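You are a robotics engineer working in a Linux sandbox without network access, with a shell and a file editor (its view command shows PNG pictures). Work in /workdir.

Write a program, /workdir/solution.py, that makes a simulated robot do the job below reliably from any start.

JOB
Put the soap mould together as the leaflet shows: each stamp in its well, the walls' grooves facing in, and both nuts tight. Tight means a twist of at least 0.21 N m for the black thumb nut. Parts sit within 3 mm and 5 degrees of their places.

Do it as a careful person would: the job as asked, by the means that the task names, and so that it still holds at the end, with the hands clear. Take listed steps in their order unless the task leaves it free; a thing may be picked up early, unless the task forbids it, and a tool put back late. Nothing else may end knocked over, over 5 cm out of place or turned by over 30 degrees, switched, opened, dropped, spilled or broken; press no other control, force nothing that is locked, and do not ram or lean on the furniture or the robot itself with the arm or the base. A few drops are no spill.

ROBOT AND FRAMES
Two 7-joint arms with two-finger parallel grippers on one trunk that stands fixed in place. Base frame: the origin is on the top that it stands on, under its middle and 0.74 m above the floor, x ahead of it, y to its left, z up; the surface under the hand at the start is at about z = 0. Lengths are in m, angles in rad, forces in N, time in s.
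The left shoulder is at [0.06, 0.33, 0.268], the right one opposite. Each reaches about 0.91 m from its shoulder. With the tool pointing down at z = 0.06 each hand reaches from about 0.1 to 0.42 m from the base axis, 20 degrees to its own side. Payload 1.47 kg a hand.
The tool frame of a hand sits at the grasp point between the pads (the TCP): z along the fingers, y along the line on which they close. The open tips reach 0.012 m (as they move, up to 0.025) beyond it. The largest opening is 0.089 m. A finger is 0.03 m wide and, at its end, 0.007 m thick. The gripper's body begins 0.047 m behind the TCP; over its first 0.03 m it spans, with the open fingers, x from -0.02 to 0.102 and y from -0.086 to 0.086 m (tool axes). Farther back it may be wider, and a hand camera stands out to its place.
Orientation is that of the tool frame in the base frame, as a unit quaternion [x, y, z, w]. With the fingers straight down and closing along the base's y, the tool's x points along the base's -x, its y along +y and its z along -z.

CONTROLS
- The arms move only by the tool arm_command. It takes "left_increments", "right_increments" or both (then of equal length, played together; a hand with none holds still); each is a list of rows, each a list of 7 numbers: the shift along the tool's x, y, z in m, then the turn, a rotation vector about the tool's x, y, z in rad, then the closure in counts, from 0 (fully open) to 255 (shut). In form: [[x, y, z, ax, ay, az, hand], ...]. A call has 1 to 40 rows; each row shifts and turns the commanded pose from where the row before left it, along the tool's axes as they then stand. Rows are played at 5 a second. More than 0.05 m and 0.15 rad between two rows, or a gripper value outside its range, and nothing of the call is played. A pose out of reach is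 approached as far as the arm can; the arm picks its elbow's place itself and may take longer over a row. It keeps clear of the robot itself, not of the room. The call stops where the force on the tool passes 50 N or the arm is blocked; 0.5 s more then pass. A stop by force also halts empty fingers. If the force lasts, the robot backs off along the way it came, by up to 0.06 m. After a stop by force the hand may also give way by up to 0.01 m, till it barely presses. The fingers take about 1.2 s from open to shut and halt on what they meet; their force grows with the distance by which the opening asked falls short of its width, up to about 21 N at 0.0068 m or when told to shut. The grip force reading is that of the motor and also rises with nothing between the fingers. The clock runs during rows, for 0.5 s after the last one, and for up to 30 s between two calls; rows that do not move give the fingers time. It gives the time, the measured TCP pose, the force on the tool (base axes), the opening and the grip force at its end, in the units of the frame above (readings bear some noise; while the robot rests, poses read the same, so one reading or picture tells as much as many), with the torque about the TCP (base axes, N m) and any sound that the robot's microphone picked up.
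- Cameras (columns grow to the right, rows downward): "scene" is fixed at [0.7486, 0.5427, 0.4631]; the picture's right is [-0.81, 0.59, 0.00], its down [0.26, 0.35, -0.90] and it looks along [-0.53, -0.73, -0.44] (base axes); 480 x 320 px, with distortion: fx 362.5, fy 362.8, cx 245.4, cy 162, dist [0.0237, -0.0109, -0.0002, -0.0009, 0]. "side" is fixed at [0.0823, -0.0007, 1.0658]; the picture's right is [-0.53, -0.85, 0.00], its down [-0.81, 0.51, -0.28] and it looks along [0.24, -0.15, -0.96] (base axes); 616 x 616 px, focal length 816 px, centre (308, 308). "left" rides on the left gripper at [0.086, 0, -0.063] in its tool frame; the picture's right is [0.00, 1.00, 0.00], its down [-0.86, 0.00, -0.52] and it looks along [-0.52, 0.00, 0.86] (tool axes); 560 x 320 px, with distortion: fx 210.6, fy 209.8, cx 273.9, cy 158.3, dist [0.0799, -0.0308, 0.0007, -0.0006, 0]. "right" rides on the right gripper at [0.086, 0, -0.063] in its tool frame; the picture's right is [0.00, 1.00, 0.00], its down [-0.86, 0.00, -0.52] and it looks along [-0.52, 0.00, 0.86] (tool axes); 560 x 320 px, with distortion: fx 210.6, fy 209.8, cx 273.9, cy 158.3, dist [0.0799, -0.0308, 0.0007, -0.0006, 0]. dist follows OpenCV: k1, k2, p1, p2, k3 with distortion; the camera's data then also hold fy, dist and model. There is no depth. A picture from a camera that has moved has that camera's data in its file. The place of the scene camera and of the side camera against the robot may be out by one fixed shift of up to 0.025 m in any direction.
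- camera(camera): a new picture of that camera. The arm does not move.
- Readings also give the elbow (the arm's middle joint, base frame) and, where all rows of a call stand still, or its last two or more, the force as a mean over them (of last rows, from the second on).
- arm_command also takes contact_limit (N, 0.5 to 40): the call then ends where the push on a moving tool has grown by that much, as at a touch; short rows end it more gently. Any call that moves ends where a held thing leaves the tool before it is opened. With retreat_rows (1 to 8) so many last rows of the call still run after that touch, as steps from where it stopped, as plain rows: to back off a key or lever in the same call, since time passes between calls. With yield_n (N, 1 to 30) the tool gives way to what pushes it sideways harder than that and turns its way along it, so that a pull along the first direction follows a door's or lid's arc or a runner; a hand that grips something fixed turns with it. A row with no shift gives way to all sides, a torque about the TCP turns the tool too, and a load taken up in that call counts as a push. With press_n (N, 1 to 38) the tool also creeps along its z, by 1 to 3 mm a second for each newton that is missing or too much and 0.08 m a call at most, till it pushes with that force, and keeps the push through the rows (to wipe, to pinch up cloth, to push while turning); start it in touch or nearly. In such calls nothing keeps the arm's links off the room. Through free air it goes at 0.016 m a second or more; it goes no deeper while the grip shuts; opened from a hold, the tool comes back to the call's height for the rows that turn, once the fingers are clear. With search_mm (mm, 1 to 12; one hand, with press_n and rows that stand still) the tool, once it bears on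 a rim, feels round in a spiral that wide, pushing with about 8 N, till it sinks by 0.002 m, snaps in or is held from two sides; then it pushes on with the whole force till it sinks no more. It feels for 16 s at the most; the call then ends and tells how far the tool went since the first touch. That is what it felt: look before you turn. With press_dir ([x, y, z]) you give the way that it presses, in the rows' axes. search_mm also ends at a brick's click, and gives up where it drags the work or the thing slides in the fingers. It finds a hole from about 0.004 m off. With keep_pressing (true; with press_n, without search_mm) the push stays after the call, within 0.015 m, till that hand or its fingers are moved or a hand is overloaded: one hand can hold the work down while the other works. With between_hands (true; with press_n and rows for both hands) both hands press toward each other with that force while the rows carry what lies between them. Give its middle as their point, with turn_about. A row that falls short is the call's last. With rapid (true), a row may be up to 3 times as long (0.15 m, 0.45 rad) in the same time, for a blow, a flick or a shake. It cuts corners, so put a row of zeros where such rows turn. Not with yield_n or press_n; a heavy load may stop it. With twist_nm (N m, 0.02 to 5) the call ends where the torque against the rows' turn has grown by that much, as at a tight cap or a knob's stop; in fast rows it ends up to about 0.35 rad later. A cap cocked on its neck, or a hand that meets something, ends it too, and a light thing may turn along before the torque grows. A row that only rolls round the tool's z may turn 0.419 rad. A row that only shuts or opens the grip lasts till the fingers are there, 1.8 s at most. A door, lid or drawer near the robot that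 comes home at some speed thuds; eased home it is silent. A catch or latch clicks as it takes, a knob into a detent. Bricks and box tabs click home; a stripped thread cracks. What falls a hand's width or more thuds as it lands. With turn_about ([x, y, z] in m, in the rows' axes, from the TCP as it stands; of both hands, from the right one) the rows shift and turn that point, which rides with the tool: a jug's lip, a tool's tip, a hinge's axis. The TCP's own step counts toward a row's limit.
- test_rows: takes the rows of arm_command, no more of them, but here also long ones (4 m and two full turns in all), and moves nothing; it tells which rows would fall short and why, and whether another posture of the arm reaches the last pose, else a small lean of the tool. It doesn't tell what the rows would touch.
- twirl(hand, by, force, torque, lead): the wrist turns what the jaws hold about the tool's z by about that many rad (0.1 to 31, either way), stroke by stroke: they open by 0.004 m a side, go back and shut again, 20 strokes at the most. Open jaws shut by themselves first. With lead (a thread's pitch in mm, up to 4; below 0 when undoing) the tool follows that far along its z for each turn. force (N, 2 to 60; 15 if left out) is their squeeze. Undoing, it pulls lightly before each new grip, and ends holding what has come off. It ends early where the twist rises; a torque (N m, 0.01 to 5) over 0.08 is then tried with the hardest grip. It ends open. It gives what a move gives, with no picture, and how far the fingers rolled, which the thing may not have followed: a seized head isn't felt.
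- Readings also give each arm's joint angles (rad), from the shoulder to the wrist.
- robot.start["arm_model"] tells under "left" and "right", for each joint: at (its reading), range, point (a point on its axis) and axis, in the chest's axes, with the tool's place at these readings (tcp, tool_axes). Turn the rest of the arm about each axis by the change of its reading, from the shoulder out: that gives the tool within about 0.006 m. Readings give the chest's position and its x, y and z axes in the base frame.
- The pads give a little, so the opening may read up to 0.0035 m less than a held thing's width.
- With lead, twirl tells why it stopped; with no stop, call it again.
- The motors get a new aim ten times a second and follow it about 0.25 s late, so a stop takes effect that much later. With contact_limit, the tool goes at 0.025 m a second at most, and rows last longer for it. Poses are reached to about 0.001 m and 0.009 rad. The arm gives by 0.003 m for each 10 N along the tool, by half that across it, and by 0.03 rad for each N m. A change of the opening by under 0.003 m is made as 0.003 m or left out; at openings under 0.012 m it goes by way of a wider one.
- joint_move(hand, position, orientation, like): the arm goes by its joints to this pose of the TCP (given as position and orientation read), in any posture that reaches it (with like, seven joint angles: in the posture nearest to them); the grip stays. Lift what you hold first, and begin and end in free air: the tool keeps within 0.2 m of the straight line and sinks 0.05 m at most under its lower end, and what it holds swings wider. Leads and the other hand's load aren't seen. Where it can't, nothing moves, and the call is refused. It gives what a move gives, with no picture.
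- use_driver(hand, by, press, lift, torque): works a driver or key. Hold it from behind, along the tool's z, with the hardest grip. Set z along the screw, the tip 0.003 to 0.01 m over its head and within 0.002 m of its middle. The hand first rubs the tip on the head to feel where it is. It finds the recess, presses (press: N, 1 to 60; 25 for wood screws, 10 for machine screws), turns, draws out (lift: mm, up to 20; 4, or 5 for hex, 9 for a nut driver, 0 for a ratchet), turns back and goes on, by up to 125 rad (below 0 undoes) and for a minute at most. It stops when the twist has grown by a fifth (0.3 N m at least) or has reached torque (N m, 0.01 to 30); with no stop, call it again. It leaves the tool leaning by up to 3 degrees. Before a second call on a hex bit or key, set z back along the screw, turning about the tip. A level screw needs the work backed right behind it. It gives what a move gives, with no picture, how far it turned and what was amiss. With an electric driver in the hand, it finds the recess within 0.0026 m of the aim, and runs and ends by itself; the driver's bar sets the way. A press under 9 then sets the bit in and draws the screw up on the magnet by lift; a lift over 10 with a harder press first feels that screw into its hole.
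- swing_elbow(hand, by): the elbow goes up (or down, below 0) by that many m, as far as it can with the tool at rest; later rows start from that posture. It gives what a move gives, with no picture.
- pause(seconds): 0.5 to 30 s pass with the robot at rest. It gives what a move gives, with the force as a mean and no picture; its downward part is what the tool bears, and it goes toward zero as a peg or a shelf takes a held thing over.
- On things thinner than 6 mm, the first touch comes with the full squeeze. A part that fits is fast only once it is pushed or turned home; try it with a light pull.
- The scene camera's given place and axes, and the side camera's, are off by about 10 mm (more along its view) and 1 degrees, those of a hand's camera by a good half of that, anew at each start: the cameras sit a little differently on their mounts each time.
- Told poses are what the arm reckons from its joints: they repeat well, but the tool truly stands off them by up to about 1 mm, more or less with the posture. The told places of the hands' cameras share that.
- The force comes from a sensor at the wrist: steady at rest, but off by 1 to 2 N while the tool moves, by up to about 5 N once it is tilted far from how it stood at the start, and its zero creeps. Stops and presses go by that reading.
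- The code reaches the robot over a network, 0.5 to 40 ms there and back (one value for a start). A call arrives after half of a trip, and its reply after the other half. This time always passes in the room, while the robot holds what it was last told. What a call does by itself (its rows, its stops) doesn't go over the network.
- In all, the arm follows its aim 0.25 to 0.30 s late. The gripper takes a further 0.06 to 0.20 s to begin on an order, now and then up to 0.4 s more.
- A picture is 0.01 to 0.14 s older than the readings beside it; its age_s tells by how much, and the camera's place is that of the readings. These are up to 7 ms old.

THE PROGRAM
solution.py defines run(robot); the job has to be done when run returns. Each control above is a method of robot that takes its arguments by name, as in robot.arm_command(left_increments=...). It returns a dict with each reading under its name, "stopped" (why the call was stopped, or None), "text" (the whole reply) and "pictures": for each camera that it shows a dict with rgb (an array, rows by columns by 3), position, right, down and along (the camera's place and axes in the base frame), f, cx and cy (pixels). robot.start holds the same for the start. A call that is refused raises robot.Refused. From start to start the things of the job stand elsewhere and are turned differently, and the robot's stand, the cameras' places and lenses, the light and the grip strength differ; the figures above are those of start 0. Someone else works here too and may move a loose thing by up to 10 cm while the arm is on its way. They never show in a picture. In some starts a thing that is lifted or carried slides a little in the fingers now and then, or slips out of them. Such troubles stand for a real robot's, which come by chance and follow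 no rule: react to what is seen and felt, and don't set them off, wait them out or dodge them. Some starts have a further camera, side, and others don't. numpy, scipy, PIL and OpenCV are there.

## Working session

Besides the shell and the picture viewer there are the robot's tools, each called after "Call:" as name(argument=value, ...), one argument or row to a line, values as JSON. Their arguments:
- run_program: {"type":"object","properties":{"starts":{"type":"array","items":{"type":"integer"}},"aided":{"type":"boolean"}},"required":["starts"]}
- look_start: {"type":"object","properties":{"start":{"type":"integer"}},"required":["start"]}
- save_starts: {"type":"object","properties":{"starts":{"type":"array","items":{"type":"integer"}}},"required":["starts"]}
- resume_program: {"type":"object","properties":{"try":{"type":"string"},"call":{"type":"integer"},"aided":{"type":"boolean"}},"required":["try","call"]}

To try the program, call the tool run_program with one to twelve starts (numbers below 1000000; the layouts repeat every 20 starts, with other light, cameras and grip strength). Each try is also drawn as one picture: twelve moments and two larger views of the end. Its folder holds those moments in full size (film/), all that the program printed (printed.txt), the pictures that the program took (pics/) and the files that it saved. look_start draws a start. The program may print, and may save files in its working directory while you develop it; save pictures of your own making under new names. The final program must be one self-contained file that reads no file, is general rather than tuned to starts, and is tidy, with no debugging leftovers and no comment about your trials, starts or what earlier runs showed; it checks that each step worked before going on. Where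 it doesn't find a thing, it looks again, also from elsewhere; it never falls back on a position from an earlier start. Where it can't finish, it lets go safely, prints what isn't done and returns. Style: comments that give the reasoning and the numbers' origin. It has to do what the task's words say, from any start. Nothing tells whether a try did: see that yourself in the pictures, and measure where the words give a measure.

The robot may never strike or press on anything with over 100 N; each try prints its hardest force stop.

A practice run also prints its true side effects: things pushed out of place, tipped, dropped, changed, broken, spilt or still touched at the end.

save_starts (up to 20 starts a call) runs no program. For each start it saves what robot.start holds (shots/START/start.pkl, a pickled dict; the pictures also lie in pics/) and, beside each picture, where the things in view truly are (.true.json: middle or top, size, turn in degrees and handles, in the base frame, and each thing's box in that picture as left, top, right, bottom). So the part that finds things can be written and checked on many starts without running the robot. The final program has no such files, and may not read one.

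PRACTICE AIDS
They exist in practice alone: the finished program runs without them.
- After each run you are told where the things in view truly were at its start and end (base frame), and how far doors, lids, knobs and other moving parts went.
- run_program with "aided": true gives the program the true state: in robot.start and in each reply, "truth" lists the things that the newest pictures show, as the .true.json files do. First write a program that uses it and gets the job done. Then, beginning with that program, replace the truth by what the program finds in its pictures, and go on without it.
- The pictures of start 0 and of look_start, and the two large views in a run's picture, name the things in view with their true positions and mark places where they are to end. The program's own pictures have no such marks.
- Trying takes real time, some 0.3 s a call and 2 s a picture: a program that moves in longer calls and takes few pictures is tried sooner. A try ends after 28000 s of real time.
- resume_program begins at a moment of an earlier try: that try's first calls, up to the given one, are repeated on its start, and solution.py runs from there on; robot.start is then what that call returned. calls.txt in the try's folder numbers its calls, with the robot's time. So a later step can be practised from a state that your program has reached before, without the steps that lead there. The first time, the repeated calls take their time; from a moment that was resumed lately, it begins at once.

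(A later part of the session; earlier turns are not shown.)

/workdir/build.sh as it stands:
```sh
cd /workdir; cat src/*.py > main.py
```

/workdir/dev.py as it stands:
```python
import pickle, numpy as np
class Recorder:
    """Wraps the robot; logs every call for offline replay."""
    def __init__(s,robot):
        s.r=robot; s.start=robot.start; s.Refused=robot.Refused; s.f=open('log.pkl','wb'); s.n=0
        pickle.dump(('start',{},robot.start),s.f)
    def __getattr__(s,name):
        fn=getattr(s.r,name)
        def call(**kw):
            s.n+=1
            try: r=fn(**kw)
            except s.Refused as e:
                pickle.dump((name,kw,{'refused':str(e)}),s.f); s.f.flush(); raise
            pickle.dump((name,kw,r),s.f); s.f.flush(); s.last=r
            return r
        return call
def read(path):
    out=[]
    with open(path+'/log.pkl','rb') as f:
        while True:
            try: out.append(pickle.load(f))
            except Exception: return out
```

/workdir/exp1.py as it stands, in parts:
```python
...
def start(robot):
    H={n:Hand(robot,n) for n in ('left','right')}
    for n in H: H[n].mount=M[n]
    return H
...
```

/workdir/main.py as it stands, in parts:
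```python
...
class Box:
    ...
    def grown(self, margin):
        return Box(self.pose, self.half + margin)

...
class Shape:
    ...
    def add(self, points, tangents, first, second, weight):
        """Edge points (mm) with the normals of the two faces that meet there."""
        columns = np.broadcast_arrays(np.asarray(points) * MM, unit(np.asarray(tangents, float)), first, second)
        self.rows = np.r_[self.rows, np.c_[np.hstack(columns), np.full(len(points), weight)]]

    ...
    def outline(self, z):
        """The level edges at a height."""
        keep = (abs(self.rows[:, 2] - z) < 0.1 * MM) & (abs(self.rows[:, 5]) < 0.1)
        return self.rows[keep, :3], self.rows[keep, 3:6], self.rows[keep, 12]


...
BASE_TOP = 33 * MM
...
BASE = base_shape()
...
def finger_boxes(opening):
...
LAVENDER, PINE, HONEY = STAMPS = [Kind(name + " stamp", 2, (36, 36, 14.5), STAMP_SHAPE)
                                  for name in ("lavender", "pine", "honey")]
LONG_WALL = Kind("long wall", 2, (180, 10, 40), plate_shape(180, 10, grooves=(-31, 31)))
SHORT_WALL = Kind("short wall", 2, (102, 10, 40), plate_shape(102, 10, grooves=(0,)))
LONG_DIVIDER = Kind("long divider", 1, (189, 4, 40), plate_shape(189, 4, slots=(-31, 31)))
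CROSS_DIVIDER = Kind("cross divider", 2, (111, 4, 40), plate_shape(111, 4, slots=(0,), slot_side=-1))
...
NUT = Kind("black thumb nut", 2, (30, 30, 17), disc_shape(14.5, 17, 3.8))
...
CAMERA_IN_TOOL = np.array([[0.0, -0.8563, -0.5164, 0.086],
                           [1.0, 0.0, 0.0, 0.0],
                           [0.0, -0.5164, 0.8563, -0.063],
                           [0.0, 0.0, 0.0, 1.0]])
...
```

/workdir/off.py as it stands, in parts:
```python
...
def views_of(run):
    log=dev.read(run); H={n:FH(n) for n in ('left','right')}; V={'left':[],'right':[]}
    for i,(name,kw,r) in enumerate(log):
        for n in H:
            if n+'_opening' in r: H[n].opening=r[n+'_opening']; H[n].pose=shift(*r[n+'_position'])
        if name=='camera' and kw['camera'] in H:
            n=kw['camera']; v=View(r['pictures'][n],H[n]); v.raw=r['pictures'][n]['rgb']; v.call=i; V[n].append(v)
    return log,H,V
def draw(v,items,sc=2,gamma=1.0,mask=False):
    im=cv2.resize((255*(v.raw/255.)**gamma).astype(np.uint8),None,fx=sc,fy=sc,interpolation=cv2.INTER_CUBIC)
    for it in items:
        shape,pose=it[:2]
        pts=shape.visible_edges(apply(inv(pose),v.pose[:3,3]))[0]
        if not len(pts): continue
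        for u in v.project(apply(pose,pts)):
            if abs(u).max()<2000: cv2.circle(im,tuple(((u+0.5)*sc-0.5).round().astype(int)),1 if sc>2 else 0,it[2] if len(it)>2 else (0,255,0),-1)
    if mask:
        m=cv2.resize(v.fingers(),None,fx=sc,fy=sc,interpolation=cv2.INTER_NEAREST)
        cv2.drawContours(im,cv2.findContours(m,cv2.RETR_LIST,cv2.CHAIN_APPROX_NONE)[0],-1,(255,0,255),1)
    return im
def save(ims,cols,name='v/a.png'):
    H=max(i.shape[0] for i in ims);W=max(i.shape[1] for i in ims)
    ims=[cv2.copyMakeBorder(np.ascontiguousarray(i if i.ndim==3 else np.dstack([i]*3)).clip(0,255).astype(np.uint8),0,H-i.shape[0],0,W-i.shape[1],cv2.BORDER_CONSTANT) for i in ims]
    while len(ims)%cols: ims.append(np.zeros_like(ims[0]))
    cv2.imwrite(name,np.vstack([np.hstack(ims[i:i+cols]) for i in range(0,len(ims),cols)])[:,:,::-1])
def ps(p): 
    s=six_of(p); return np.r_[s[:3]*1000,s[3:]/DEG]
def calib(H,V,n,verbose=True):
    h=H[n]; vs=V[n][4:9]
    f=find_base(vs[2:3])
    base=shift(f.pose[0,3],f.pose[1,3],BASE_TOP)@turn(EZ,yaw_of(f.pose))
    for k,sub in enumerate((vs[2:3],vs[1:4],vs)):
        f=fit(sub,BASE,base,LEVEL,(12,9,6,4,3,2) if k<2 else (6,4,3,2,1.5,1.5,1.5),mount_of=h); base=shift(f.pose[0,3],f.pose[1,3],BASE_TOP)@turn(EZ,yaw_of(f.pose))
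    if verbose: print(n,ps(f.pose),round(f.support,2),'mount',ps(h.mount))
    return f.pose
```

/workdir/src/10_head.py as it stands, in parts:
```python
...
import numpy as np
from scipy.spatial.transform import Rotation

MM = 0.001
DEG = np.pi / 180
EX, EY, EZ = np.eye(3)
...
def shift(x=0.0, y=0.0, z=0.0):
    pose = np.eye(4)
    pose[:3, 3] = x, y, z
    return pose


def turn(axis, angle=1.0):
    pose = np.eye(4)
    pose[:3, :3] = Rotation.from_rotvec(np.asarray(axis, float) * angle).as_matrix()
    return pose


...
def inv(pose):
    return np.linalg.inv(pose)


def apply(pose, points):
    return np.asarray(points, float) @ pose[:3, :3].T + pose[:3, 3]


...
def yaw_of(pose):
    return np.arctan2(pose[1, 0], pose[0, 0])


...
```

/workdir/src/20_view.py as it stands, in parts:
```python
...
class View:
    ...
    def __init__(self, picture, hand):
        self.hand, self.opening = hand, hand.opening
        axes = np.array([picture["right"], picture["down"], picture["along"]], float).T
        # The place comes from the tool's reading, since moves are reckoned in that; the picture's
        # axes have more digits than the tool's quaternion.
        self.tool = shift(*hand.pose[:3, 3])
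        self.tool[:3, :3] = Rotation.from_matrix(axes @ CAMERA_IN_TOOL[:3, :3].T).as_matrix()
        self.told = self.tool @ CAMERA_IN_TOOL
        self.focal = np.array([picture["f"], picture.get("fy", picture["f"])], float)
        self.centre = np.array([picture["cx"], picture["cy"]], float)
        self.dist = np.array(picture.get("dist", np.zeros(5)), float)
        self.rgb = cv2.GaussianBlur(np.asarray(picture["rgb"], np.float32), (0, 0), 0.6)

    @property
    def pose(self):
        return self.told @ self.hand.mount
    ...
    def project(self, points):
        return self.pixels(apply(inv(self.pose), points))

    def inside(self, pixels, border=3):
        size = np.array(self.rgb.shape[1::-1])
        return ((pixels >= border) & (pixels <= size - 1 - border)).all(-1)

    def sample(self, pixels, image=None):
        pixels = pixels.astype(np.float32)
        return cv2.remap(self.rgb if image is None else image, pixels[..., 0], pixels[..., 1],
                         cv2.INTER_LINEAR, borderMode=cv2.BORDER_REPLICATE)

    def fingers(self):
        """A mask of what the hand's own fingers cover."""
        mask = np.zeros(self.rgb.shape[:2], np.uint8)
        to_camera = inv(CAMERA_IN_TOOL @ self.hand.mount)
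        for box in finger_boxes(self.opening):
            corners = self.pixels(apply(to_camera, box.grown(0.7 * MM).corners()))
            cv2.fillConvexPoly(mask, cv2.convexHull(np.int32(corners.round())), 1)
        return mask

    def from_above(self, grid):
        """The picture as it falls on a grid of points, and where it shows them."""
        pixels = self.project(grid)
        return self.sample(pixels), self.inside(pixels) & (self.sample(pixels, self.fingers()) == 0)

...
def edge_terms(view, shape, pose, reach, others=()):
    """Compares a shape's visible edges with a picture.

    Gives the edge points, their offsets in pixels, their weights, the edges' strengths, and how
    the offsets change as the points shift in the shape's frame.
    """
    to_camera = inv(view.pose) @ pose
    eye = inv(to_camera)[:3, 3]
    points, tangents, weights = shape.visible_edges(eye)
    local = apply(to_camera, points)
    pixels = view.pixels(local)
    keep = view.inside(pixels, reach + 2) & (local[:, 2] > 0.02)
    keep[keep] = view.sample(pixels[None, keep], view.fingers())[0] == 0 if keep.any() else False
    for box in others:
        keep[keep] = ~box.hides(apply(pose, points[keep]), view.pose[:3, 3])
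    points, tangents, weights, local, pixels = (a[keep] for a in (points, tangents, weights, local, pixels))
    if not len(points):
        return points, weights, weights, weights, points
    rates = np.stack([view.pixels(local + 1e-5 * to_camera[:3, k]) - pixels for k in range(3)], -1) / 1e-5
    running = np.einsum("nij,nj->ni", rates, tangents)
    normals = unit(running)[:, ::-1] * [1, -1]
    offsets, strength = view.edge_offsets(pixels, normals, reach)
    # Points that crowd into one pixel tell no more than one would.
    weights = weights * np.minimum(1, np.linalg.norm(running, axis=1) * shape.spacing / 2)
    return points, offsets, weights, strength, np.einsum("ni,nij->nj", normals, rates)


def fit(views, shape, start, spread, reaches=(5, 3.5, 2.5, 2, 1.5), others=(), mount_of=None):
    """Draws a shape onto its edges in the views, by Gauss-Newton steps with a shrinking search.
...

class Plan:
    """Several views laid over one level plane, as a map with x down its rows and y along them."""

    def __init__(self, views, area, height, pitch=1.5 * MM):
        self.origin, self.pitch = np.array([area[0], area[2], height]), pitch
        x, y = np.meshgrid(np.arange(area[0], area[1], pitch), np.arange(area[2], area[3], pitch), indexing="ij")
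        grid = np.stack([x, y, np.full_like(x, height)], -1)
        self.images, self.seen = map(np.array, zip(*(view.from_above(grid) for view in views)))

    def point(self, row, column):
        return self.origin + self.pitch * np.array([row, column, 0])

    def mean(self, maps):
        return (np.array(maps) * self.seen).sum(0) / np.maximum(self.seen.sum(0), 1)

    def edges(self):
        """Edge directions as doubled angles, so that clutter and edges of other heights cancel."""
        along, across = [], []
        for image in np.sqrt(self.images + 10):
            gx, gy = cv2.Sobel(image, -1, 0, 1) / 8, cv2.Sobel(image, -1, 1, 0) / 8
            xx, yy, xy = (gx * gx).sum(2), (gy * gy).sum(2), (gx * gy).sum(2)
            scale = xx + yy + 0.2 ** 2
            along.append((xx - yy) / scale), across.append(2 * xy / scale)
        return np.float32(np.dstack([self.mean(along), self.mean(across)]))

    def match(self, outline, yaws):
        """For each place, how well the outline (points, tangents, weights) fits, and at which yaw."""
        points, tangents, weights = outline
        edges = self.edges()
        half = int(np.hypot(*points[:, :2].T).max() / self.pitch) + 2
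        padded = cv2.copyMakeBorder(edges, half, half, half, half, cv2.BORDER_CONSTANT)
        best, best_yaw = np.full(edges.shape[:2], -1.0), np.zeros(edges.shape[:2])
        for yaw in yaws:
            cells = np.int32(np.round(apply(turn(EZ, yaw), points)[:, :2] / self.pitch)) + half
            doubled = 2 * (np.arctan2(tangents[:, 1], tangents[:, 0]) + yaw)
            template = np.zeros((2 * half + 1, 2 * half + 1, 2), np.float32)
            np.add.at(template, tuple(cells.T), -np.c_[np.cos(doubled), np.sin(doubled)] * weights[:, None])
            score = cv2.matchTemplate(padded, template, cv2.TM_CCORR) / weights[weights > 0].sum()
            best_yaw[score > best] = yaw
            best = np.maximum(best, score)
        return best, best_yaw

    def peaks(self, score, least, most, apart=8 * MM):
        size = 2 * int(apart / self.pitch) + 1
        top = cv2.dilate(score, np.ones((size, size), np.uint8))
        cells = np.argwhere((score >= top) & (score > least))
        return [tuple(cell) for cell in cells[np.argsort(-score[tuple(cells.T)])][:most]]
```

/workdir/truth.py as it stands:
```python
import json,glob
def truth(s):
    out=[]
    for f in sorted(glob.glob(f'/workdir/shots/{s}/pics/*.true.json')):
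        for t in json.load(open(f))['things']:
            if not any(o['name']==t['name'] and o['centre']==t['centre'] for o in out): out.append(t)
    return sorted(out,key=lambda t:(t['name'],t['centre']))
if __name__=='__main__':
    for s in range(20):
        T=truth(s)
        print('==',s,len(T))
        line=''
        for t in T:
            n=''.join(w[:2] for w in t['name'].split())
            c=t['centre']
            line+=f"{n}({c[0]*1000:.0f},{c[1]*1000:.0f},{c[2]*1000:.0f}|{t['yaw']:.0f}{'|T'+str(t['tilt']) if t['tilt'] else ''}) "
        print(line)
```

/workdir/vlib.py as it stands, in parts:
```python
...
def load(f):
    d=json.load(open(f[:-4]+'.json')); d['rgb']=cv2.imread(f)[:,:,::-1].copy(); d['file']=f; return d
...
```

View /workdir/v/a.png

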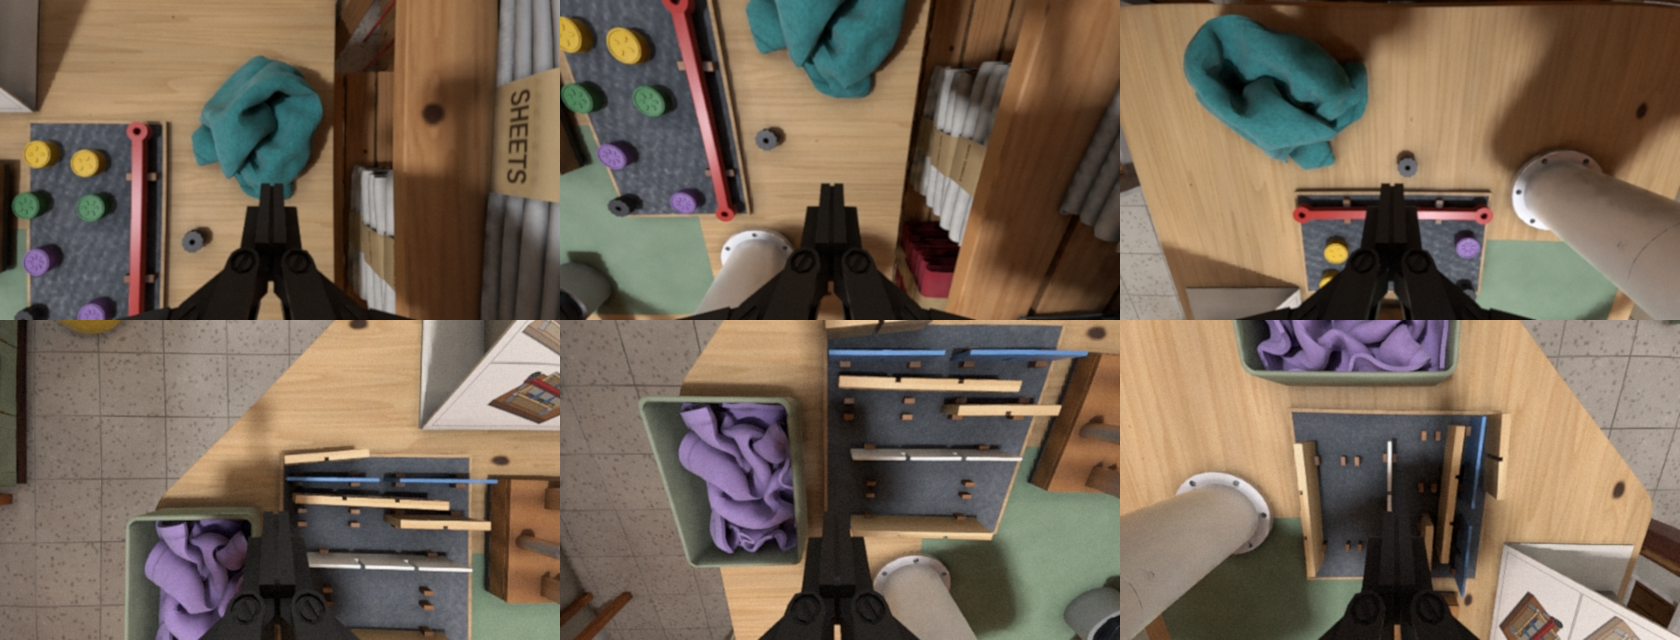

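```bash
cd /workdir
python - <<'E'
import re
s=open('src/20_view.py').read()
a=s.index('class Plan:')
s=s[:a]+'''class Plan:
    """Several views laid over the x-y plane of a frame, as a map with x down its rows."""

    def __init__(self, views, frame, area, pitch):
        self.frame, self.pitch = frame @ shift(area[0], area[2]), pitch
        x, y = np.meshgrid(np.arange(0, area[1] - area[0], pitch), np.arange(0, area[3] - area[2], pitch),
                           indexing="ij")
        grid = apply(self.frame, np.stack([x, y, 0 * x], -1))
        self.images, self.seen = map(np.array, zip(*(view.from_above(grid) for view in views)))
        # Edge directions go in as doubled angles, so that clutter and edges off the plane cancel.
        edges = []
        for image in np.sqrt(self.images + 10):
            gx, gy = cv2.Sobel(image, -1, 0, 1) / 8, cv2.Sobel(image, -1, 1, 0) / 8
            xx, yy, xy = (gx * gx).sum(2), (gy * gy).sum(2), (gx * gy).sum(2)
            edges.append((xx - yy + 2j * xy) / (xx + yy + 0.2 ** 2))
        self.edges = self.mean(edges)

    def mean(self, maps):
        """The mean over the views that show a place; what only one of them shows counts for less."""
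        return (np.array(maps) * self.seen).sum(0) / (self.seen.sum(0) + np.float32(0.3))

    def match(self, outline, yaws):
        """For each place, how well the outline (points, tangents, weights) fits, and at which yaw."""
        points, tangents, weights = outline
        margin = int(np.hypot(*points[:, :2].T).max() / self.pitch) + 2
        size = [fft.next_fast_len(count + margin) for count in self.edges.shape]
        spectrum = fft.fft2(np.complex64(self.edges), size)
        best, best_yaw = np.full(self.edges.shape, -1.0), np.zeros(self.edges.shape)
        for yaw in yaws:
            cells = np.int32(np.round(apply(turn(EZ, yaw), points)[:, :2] / self.pitch))
            template = np.zeros(size, np.complex64)
            np.add.at(template, tuple(cells.T), -weights * np.exp(2j * (np.arctan2(*tangents.T[1::-1]) + yaw)))
            score = fft.ifft2(spectrum * fft.fft2(template).conj()).real[:best.shape[0], :best.shape[1]]
            score = score / weights[weights > 0].sum()
            best_yaw[score > best] = yaw
            best = np.maximum(best, score)
        return best, best_yaw

    def peaks(self, score, yaws, least, most, apart=8 * MM):
        """The scores and poses of the best places."""
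        size = 2 * int(apart / self.pitch) + 1
        cells = np.argwhere((score >= cv2.dilate(score, np.ones((size, size), np.uint8))) & (score > least))
        return [(score[row, column], self.frame @ shift(row * self.pitch, column * self.pitch) @ turn(EZ, yaws[row, column]))
                for row, column in cells[np.argsort(-score[tuple(cells.T)])][:most]]
'''
s=s.replace('''        pixels = self.project(grid)
        return self.sample(pixels), self.inside(pixels) & (self.sample(pixels, self.fingers()) == 0)''','''        local = apply(inv(self.pose), grid)
        pixels = self.pixels(local)
        return self.sample(pixels), self.shows(pixels) & (local[..., 2] > 0.02)''')
s=s.replace('''    def inside(self, pixels, border=3):
        size = np.array(self.rgb.shape[1::-1])
        return ((pixels >= border) & (pixels <= size - 1 - border)).all(-1)
''','''    def shows(self, pixels, border=3):
        """Which pixels lie in the picture and beside the fingers."""
        inner = np.clip(pixels, border, np.array(self.rgb.shape[1::-1]) - 1 - border)
        columns, rows = np.moveaxis(np.int32(inner.round()), -1, 0)
        return (inner == pixels).all(-1) & (self.fingers[rows, columns] == 0)
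''')
s=s.replace('''    def sample(self, pixels, image=None):
        pixels = pixels.astype(np.float32)
        return cv2.remap(self.rgb if image is None else image, pixels[..., 0], pixels[..., 1],
                         cv2.INTER_LINEAR, borderMode=cv2.BORDER_REPLICATE)

    def fingers(self):
        """A mask of what the hand's own fingers cover."""
        mask = np.zeros(self.rgb.shape[:2], np.uint8)
        to_camera = inv(CAMERA_IN_TOOL @ self.hand.mount)
        for box in finger_boxes(self.opening):
            corners = self.pixels(apply(to_camera, box.grown(0.7 * MM).corners()))
            cv2.fillConvexPoly(mask, cv2.convexHull(np.int32(corners.round())), 1)
        return mask
''','''    def sample(self, pixels):
        pixels = pixels.astype(np.float32)
        return cv2.remap(self.rgb, pixels[..., 0], pixels[..., 1], cv2.INTER_LINEAR, borderMode=cv2.BORDER_REPLICATE)

    def mask_fingers(self):
        self.fingers = np.zeros(self.rgb.shape[:2], np.uint8)
        to_camera = inv(CAMERA_IN_TOOL @ self.hand.mount)
        for box in finger_boxes(self.opening):
            corners = self.pixels(apply(to_camera, box.grown(0.7 * MM).corners()))
            cv2.fillConvexPoly(self.fingers, cv2.convexHull(np.int32(corners.round())), 1)
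''')
s=s.replace('''(0, 0), 0.6)

    @property''','''(0, 0), 0.6)
        self.mask_fingers()

    @property''')
s=s.replace('''    keep = view.inside(pixels, reach + 2) & (local[:, 2] > 0.02)
    keep[keep] = view.sample(pixels[None, keep], view.fingers())[0] == 0 if keep.any() else False
''','''    keep = view.shows(pixels, reach + 2) & (local[:, 2] > 0.02)
''')
open('src/20_view.py','w').write(s)
s=open('src/10_head.py').read()
s=s.replace("from scipy.spatial","from scipy import fft\nfrom scipy.spatial")
open('src/10_head.py','w').write(s)
s=open('off.py').read()
s=s.replace('v.fingers()','v.fingers')
s=s[:s.index('def calib')]
open('off.py','w').write(s)
E
cat > src/30_find.py <<'E'


# --------------------------------------------------------------------------------------
# Finding things
# --------------------------------------------------------------------------------------

TABLE = (0.05, 0.62, -0.72, 0.66)       # the ranges of x and y that the hands reach
LEVEL = [8 * MM, 8 * MM, 0.3 * MM, 0.1 * DEG, 0.1 * DEG, 3 * DEG]   # spread of what stands on the table


def levelled(pose, height):
    return shift(*pose[:2, 3], height) @ turn(EZ, yaw_of(pose))


def find_base(views, others=()):
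    """The best fit of the base in any one view, since a camera not yet calibrated misjudges distances."""
    points, tangents, weights = BASE.outline(0)
    starts = []
    for view in views:
        plan = Plan([view], shift(z=BASE_TOP), TABLE, 4 * MM)
        score, yaws = plan.match((points, tangents, np.ones_like(weights)), np.arange(0, 180, 3) * DEG)
        starts += [(score, view, pose) for score, pose in plan.peaks(score, yaws, 0.1, 2)]
    fits = [fit([view], BASE, pose, [8 * MM] * 3 + [1 * DEG] * 3, (5, 4, 3, 2, 1.5), others)
            for _, view, pose in sorted(starts, key=lambda start: -start[0])[:10]]
    return max(fits, key=lambda found: found.support * min(found.count, 200), default=None)


def calibrate(hand, views, base):
    """Fits a hand's camera mount to the base, from the middle view outwards; gives the base's fit."""
    middle = len(views) // 2
    for some in (views[middle:middle + 1], views[middle - 1:middle + 2], views, views):
        found = fit(some, BASE, levelled(base, BASE_TOP), LEVEL, (12, 9, 6, 4, 3, 2) if len(some) < len(views)
                    else (6, 4, 3, 2, 1.5, 1.5), mount_of=hand)
        base = found.pose
    return found
E
sh build.sh; cat > t1.py <<'E'
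from off import *
import sys,pickle
from truth import truth
for s in map(int,sys.argv[1:]):
    log,H,V=views_of(f'runs/015_start{s}')
    t=time.time()
    f=find_base(V['left'][3:7]+V['right'][3:7]); 
    tb=[t for t in truth(s%20) if 'base' in t['name']][0]
    print(s,'truth',tb['centre'],tb['yaw'],'found',ps(f.pose),round(f.support,2),round(f.count),round(time.time()-t,1))
    if s==23: continue
    M={}
    for n in H:
        g=calibrate(H[n],V[n][7:12],f.pose); M[n]=H[n].mount
        print('   ',n,ps(g.pose),round(g.support,2),'mount',ps(H[n].mount))
    pickle.dump((M,g.pose),open(f'runs/015_start{s}/mount.pkl','wb'))
E
export OMP_NUM_THREADS=1 OPENBLAS_NUM_THREADS=1; (python t1.py 22 23 27 28 > a.txt & python t1.py 30 34 36 38 > b.txt; wait); cat a.txt b.txt
```

```text
22 truth [0.31, -0.096, 0.047] -9.0 found [ 314.41 -103.66   26.77   -0.91   -0.24  170.61] 0.82 416 0.7
    left [309.83 -95.91  32.58  -0.05   0.07 170.75] 0.76 mount [ 5.36  1.14  0.66 -0.07 -0.55 -0.3 ]
    right [309.8  -95.81  33.06  -0.02   0.05 170.58] 0.76 mount [-7.9   3.55 -4.51 -0.57  0.02 -0.  ]
23 truth [0.314, 0.044, 0.047] -95.0 found [317.95  48.08  28.44   0.12  -0.02  84.84] 0.8 455 0.7
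27 truth [0.323, -0.114, 0.047] 12.0 found [ 328.46 -113.02   36.75    0.19    0.29   11.53] 0.86 333 0.7
    left [ 323.6  -113.82   32.74   -0.01    0.06   12.04] 0.76 mount [ 5.92 -3.88 -4.   -0.38  0.06 -0.01]
    right [ 321.5  -113.93   33.55    0.03    0.19   11.64] 0.79 mount [ 0.61  6.9   4.51  0.12 -0.36 -0.09]
28 truth [0.316, 0.043, 0.047] -92.0 found [320.57  45.38  26.66   0.11   0.2   87.74] 0.86 283 0.7
    left [316.08  43.44  32.68   0.11  -0.09  88.1 ] 0.76 mount [-0.47  0.34  5.18 -0.04  0.08  0.47]
    right [315.59  43.56  32.39   0.1   -0.09  88.23] 0.74 mount [ 0.9   3.11 -5.8   0.11  0.03 -0.48]
30 truth [0.257, 0.015, 0.047] -24.0 found [254.98  11.28  43.39   0.42  -0.06 155.59] 0.81 189 0.7
    left [257.38  14.42  32.65  -0.03   0.04 155.63] 0.8 mount [-3.52 -0.93 12.79  0.18  0.36 -0.07]
    right [257.01  15.35  32.85   0.02  -0.07 155.77] 0.79 mount [-0.11 -7.03 10.78 -0.04  0.56  0.44]
34 truth [0.337, -0.185, 0.047] 179.0 found [ 335.89 -191.08   33.47   -0.4     0.2    -1.1 ] 0.81 489 0.7
    left [ 338.02 -184.22   32.78    0.07   -0.02   -1.11] 0.79 mount [-4.86  0.04 -3.08 -0.05  0.08 -0.32]
    right [ 337.13 -185.24   32.49    0.03    0.1    -1.18] 0.78 mount [-0.13 -4.76 -0.62  0.24  0.27  0.06]
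36 truth [0.281, -0.088, 0.047] -180.0 found [276.85 -94.34  41.16  -0.27  -0.1    0.56] 0.84 300 0.7
    left [281.2  -88.07  32.92  -0.     0.03   0.39] 0.78 mount [ 1.04 -2.51  1.94  0.04 -0.02 -0.32]
    right [281.16 -87.98  32.96   0.03   0.06   0.33] 0.78 mount [-3.55 -2.35  9.72  0.31 -0.56  0.44]
38 truth [0.305, -0.06, 0.047] -90.0 found [308.98 -60.1   35.    -0.1    0.01  90.35] 0.85 311 0.7
    left [304.91 -59.57  33.08  -0.06   0.04  89.99] 0.81 mount [ 0.83  1.3   2.07 -0.12 -0.25  0.38]
    right [304.65 -59.88  32.85  -0.1    0.06  90.15] 0.77 mount [-0.55  2.2   0.43 -0.14  0.31  0.2 ]
```

```bash
cd /workdir && python - <<'E'
from off import *
import pickle
log,H,V=views_of('runs/015_start27')
M,B=pickle.load(open('runs/015_start27/mount.pkl','rb'))
for n in H: H[n].mount=M[n]
for k in range(3):
    g=fit(V['right'][7:12],BASE,levelled(B,BASE_TOP),LEVEL,(3,2,1.5,1.5,1.5),mount_of=H['right']); B=g.pose
    print(ps(B),g.support,ps(H['right'].mount))
for v in V['right'][5:12]+V['left'][5:12]:
    f=fit([v],BASE,levelled(B,BASE_TOP),[5*MM]*3+[0.01*DEG]*2+[2*DEG],(3,2,1.5)); print(v.hand.name,ps(f.pose),round(f.support,2),round(f.count))
save([draw(v,[(BASE,B)],sc=1.5) for v in V['right'][7:11]],2)
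E
```

```text
[ 321.5  -113.94   33.55    0.03    0.18   11.64] 0.7885906290977449 [ 0.61  6.89  4.51  0.12 -0.36 -0.09]
[ 321.5  -113.94   33.55    0.03    0.18   11.64] 0.7886829427018991 [ 0.61  6.89  4.51  0.12 -0.36 -0.09]
[ 321.5  -113.94   33.54    0.03    0.18   11.64] 0.7883225367287445 [ 0.62  6.89  4.51  0.12 -0.37 -0.09]
right [ 321.35 -113.82   33.4    -0.      0.     11.69] 0.78 453
right [ 320.9  -113.72   33.75   -0.      0.     11.71] 0.82 472
right [ 321.39 -114.29   33.32   -0.      0.     11.65] 0.79 470
right [ 321.4  -113.85   33.67    0.      0.     11.63] 0.77 438
right [ 321.71 -113.79   33.75   -0.      0.     11.61] 0.81 402
right [ 321.32 -114.07   33.58    0.      0.     11.66] 0.84 447
right [ 321.11 -113.91   33.47    0.      0.     11.57] 0.79 478
left [ 321.5  -113.94   33.      0.      0.     11.64] 0.0 0
left [ 323.69 -113.57   33.78   -0.     -0.     12.06] 0.76 449
left [ 323.52 -114.18   33.13    0.      0.     11.9 ] 0.75 442
left [ 323.55 -113.77   32.61    0.      0.     12.08] 0.79 513
left [ 323.75 -113.75   32.85    0.     -0.     12.  ] 0.76 416
left [ 323.57 -113.89   32.6    -0.      0.     12.08] 0.8 500
left [ 323.54 -113.98   32.58   -0.      0.     12.  ] 0.76 441
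```

View /workdir/v/a.png

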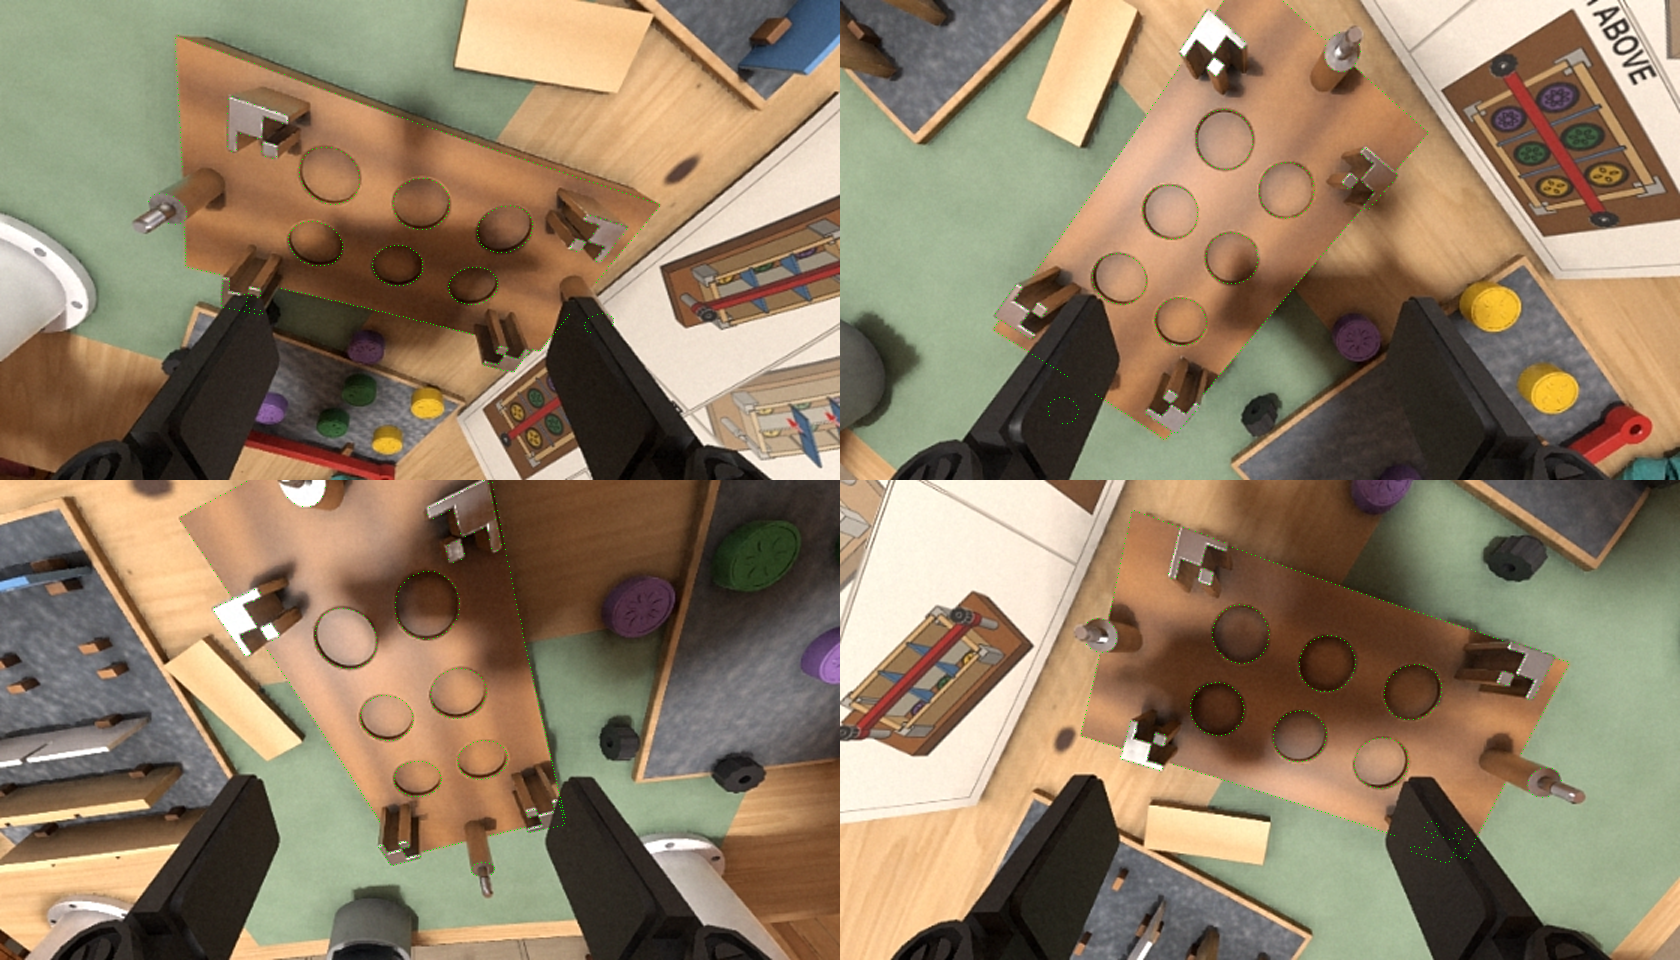

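```bash
cd /workdir
cat > ds.py <<'E'
from off import *
import pickle,os
from truth import truth
def load(s):
    log,H,V=views_of(f'runs/015_start{s}')
    M,B=pickle.load(open(f'runs/015_start{s}/mount.pkl','rb'))
    for n in H: H[n].mount=M[n]
    views=V['left']+V['right']
    for v in views: v.mask_fingers()
    return views,levelled(B,BASE_TOP),truth(s%20)
E
cat > t2.py <<'E'
from ds import *
import sys
for s in map(int,sys.argv[1:]):
    views,B,T=load(s); t=time.time()
    plans={z:Plan(views,shift(z=z*MM),TABLE,1.5*MM) for z in (47.5,39.5,24,16)}
    print('==',s,round(time.time()-t,1))
    for kind,zs,yaws in ((LONG_WALL,(47.5,39.5),90),(SHORT_WALL,(47.5,39.5),60),(LONG_DIVIDER,(47.5,),90),(CROSS_DIVIDER,(47.5,),60),(PINE,(24,16),1),(NUT,(24,16),1)):
        c=[]
        for z in zs:
            sc,yw=plans[z].match(kind.shape.outline(kind.height/2),np.arange(yaws)*np.pi/yaws)
            c+=plans[z].peaks(sc,yw,0.05,25)
        c.sort(key=lambda a:-a[0])
        tr=[t for t in T if t['name']==kind.name or (kind is PINE and 'stamp' in t['name'])]
        line=''
        used=set()
        for r,(sc,p) in enumerate(c[:16]):
            d=[np.hypot(*(p[:2,3]-t['centre'][:2])) for t in tr]; i=int(np.argmin(d))
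            ok=d[i]<0.008
            line+=f" {'*' if ok and i not in used else '+' if ok else ''}{sc:.2f}"
            if ok: used.add(i)
        print(kind.name[:10].ljust(10),len(used),'/',len(tr),line)
    print(round(time.time()-t,1))
E
export OMP_NUM_THREADS=1 OPENBLAS_NUM_THREADS=1; (python t2.py 22 27 28 > a.txt & python t2.py 34 36 38 > b.txt; wait); cat a.txt b.txt
```

```text
== 22 5.5
long wall  2 / 2  *0.78 *0.69 +0.52 0.49 0.48 0.48 0.48 0.47 0.46 +0.46 0.45 0.45 0.45 0.45 0.45 0.45
short wall 2 / 2  *0.75 *0.71 0.57 0.55 0.50 0.48 +0.46 0.44 +0.43 0.43 0.41 0.41 0.41 0.41 0.40 0.40
long divid 1 / 1  *0.78 0.65 0.61 0.60 0.60 0.59 0.58 0.55 0.54 0.51 0.50 0.49 0.46 0.46 0.46 0.46
cross divi 2 / 2  *0.80 0.80 0.79 *0.77 0.77 0.77 0.77 0.76 0.75 0.75 0.73 0.73 0.73 0.73 0.73 0.71
pine stamp 6 / 6  *0.89 *0.86 *0.80 *0.77 *0.73 +0.66 +0.63 +0.62 0.60 +0.59 0.59 +0.59 *0.59 0.58 0.58 0.57
black thum 1 / 1  *0.72 0.67 0.58 0.54 0.49 0.49 +0.48 0.44 0.43 0.43 0.42 0.41 0.41 0.39 0.39 0.39
8.9
== 27 6.1
long wall  2 / 2  *0.76 *0.70 0.51 0.51 +0.50 0.50 +0.48 0.47 0.46 0.45 0.45 0.44 0.43 0.43 0.42 0.42
short wall 1 / 2  *0.76 0.54 0.54 0.50 0.49 +0.48 0.43 0.42 0.42 0.42 0.41 0.41 0.40 0.40 0.40 0.39
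long divid 1 / 1  *0.77 0.68 0.60 0.60 0.60 0.59 0.58 0.54 0.52 0.48 0.47 0.47 0.47 0.44 0.44 0.44
cross divi 2 / 2  *0.82 *0.82 0.78 0.77 0.76 0.75 0.74 0.74 0.73 0.73 0.73 0.72 0.71 0.71 0.70 0.70
pine stamp 6 / 6  *0.88 *0.85 *0.83 *0.77 *0.74 *0.71 +0.69 +0.63 0.57 0.55 0.55 0.55 0.54 +0.53 +0.53 +0.52
black thum 1 / 1  0.58 0.56 0.55 0.53 0.51 0.48 0.44 0.43 0.43 0.42 0.40 0.38 0.37 0.36 *0.36 0.36
10.5
== 28 5.6
long wall  2 / 2  *0.69 *0.67 0.53 0.49 0.47 0.46 0.46 0.46 0.46 0.45 0.45 0.45 0.45 0.44 0.44 0.44
short wall 2 / 2  *0.74 *0.72 0.58 0.52 0.52 0.47 0.47 +0.47 0.46 0.46 0.44 0.44 0.44 0.43 +0.43 0.43
long divid 1 / 1  *0.80 0.65 0.60 0.59 0.59 0.59 0.56 0.55 0.54 0.54 0.53 0.51 0.50 0.49 0.49 0.49
cross divi 2 / 2  *0.82 *0.79 0.77 0.75 0.75 0.74 0.74 0.74 0.73 0.71 0.71 0.71 0.70 0.70 0.70 0.69
pine stamp 6 / 6  *0.88 *0.85 *0.75 *0.73 +0.73 +0.71 *0.66 +0.65 *0.62 +0.62 0.59 0.58 +0.57 0.56 0.56 0.51
black thum 1 / 1  *0.75 0.74 0.56 0.56 0.55 0.54 0.52 0.49 0.44 0.43 0.43 0.42 0.42 0.41 0.40 0.40
9.4
== 34 6.4
long wall  2 / 2  *0.78 *0.76 +0.54 0.50 0.50 0.48 0.48 0.48 0.47 0.45 0.45 0.44 0.44 0.42 0.42 0.42
short wall 2 / 2  *0.74 *0.72 0.55 0.54 0.51 0.49 0.47 0.45 +0.44 0.43 0.42 0.42 0.40 0.40 +0.40 0.40
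long divid 1 / 1  *0.79 0.70 0.66 0.63 0.61 0.59 0.57 0.54 0.52 0.47 0.44 0.44 0.44 0.44 0.43 0.43
cross divi 2 / 2  *0.84 *0.82 0.80 0.78 0.74 0.74 0.74 0.73 0.72 0.72 0.72 0.72 0.72 0.71 0.69 0.69
pine stamp 6 / 6  *0.87 *0.84 *0.83 +0.75 *0.72 *0.72 +0.71 +0.71 *0.63 0.62 0.60 0.59 +0.57 +0.56 0.55 0.55
black thum 1 / 1  0.70 *0.67 0.52 0.49 0.49 0.46 0.45 0.44 0.43 0.43 0.43 0.42 0.42 0.40 0.40 0.39
10.5
== 36 5.2
long wall  2 / 2  *0.81 *0.66 +0.52 +0.51 0.49 0.48 0.46 0.45 0.45 +0.45 0.45 0.45 0.43 0.42 0.41 0.41
short wall 1 / 2  *0.75 0.55 0.54 0.50 0.50 +0.45 0.45 0.44 0.44 0.42 0.41 0.41 0.41 0.41 0.41 0.40
long divid 1 / 1  *0.83 0.66 0.62 0.61 0.61 0.59 0.59 0.58 0.54 0.52 0.51 0.51 0.49 0.48 0.48 0.46
cross divi 2 / 2  *0.81 *0.80 0.77 0.76 0.75 0.73 0.73 0.72 0.72 0.71 0.71 0.71 0.70 0.70 0.70 0.69
pine stamp 6 / 6  *0.90 *0.80 *0.74 *0.72 +0.68 *0.66 +0.64 +0.62 +0.62 0.58 0.58 0.58 *0.57 0.56 0.56 0.56
black thum 1 / 1  *0.70 0.67 0.61 0.55 0.48 +0.45 0.44 0.44 0.44 0.43 0.42 0.42 0.41 0.41 0.41 0.40
8.7
== 38 5.2
long wall  2 / 2  *0.77 *0.72 0.52 +0.50 +0.49 0.49 0.49 0.48 0.48 0.48 0.48 0.46 0.46 0.45 0.45 +0.43
short wall 2 / 2  *0.71 *0.67 0.55 0.53 0.53 0.51 0.46 0.45 0.43 0.43 +0.42 0.42 0.42 0.41 0.41 +0.41
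long divid 1 / 1  *0.79 0.66 0.62 0.62 0.62 0.61 0.61 0.58 0.55 0.51 0.51 0.50 0.49 0.47 0.46 0.45
cross divi 2 / 2  *0.83 *0.82 0.79 0.79 0.78 0.78 0.76 0.76 0.73 0.73 0.73 0.72 0.71 0.71 0.69 0.66
pine stamp 6 / 6  *0.90 *0.84 *0.80 *0.76 *0.69 +0.67 +0.64 *0.60 0.59 +0.57 0.56 0.55 0.55 +0.53 0.52 +0.51
black thum 0 / 1  0.69 0.58 0.56 0.55 0.49 0.42 0.41 0.41 0.40 0.40 0.40 0.40 0.39 0.38 0.38 0.38
8.4
```

```bash
cd /workdir && cat > t3.py <<'E'
from ds import *
import collections
D=collections.defaultdict(list)
for s in (22,27,28,30,34,36,38):
    views,B,T=load(s)
    items=[]
    for t in T:
        k=[k for k in KINDS if k.name==t['name']]
        if not k or t['tilt']: continue
        k=k[0]; p=shift(*t['centre'])@turn(EZ,t['yaw']*DEG)
        p=fit(views,k.shape,p,[2*MM]*3+[0.1*DEG]*2+[1*DEG],(3,2,1.5)).pose
        if k.length>0.05: pts=np.c_[np.linspace(-.4,.4,12)*k.length,np.zeros(12),np.full(12,k.height/2-0.001)]
        else: a=np.arange(12)*np.pi/6; pts=np.c_[.009*np.cos(a),.009*np.sin(a),np.full(12,k.height/2)]
        items.append((k.name,apply(p,pts)))
    a=np.arange(12)*np.pi/6; ring=np.c_[.009*np.cos(a),.009*np.sin(a),0*a]
    items.append(('base',apply(B,ring+[.031,0,0])))
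    bar=[t for t in T if t['name']=='clamp bar'][0]['centre']
    if s!=34: items.append(('felt',ring+[bar[0],bar[1]+0.03,0.008]))
    items.append(('mat',ring+[0.13,-0.2+0.03,0]))
    items.append(('wood',ring+[0.5,-0.5,0]))
    for name,pts in items:
        cs=[]
        for v in views:
            loc=apply(inv(v.pose),pts); px=v.pixels(loc)
            ok=v.shows(px)&(loc[:,2]>0.02)
            if ok.sum()>=10:
                c=np.median(v.sample(px[None,ok])[0],0)
                hsv=cv2.cvtColor(np.float32(c)[None,None]/255,cv2.COLOR_RGB2HSV)[0,0]
                cs.append([(hsv[0]+30)%360-30,hsv[1]*100,hsv[2]*255])
        if cs: D[name]+=cs; D[name+' med'].append(np.median(cs,0))
for k in sorted(D):
    a=np.array(D[k]); q=(0,50,100) if 'med' in k else (3,15,50,85,97)
    print(k.ljust(20),len(a),*[n+str(np.percentile(a[:,i],q).round().astype(int)) for i,n in enumerate('HSV')])
E
python t3.py
```

```text
base                 107 H[20 21 23 24 25] S[26 36 49 65 73] V[ 68  83 151 180 203]
base med             7 H[22 22 23] S[41 47 56] V[109 149 155]
black thumb nut      45 H[ -8   4  16 260 318] S[ 3  4  8 21 37] V[ 26  45  57  93 111]
black thumb nut med  5 H[  9 129 297] S[ 4  9 19] V[46 56 59]
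clamp bar            27 H[-2 -1  3  4  5] S[36 40 69 78 84] V[ 98 138 178 202 205]
clamp bar med        6 H[-1  3  5] S[41 65 72] V[168 183 198]
cross divider        92 H[212 213 213 215 217] S[29 33 39 42 45] V[ 93 156 191 213 225]
cross divider med    14 H[213 214 214] S[36 39 43] V[160 196 214]
felt                 48 H[-19  12 225 255 317] S[ 2  4  7 16 17] V[ 34  61  85 104 117]
felt med             6 H[123 226 249] S[ 6  7 11] V[75 84 96]
honey stamp          99 H[36 40 43 44 45] S[64 69 79 82 87] V[119 185 215 236 250]
honey stamp med      10 H[39 43 44] S[76 79 83] V[195 216 238]
lavender stamp       119 H[-27 271 281 300 323] S[28 32 38 41 45] V[ 62  79 150 174 195]
lavender stamp med   13 H[268 282 301] S[36 38 41] V[ 98 153 179]
long divider         33 H[-1 13 27 37 53] S[ 0  1  5 20 25] V[112 153 229 242 247]
long divider med     7 H[ 3 28 36] S[ 1  5 10] V[204 228 241]
long wall            77 H[28 30 33 36 47] S[27 32 36 46 51] V[130 178 238 254 255]
long wall med        14 H[30 33 35] S[31 36 47] V[193 235 252]
mat                  80 H[ 20  31  89 103 111] S[14 15 18 32 54] V[ 92 129 145 161 176]
mat med              7 H[ 27  90 109] S[15 18 38] V[136 145 163]
pine stamp           119 H[ 84  96 121 129 134] S[29 32 43 49 56] V[ 43  53 114 134 148]
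pine stamp med       12 H[103 122 132] S[41 43 45] V[ 67 116 123]
short wall           79 H[27 29 33 36 40] S[29 31 36 42 52] V[138 190 233 254 255]
short wall med       12 H[32 33 34] S[31 35 38] V[208 233 252]
wood                 30 H[  3  27  31 179 182] S[14 32 46 51 78] V[ 93 110 150 193 208]
wood med             7 H[ 29  34 182] S[17 46 50] V[ 94 130 201]
```

```bash
cd /workdir && python - <<'E'
from ds import *
ims=[]
for s in (22,28):
    views,B,T=load(s)
    L=[v for v in views if v.hand.name=='left'][:5]
    y0={22:0.25,28:0.40}[s]
    for z in (0.07,0.08,0.09,0.10):
        p=Plan(L,shift(z=z),(0.08,0.48,y0,y0+0.30),1*MM)
        im=np.dstack([p.mean(p.images[...,c]) for c in range(3)])
        im=np.ascontiguousarray(im.clip(0,255).astype(np.uint8)); cv2.putText(im,str(z),(3,14),0,0.5,(255,255,0),1); ims.append(im)
save(ims,4)
E
```

```text
(no output)
```

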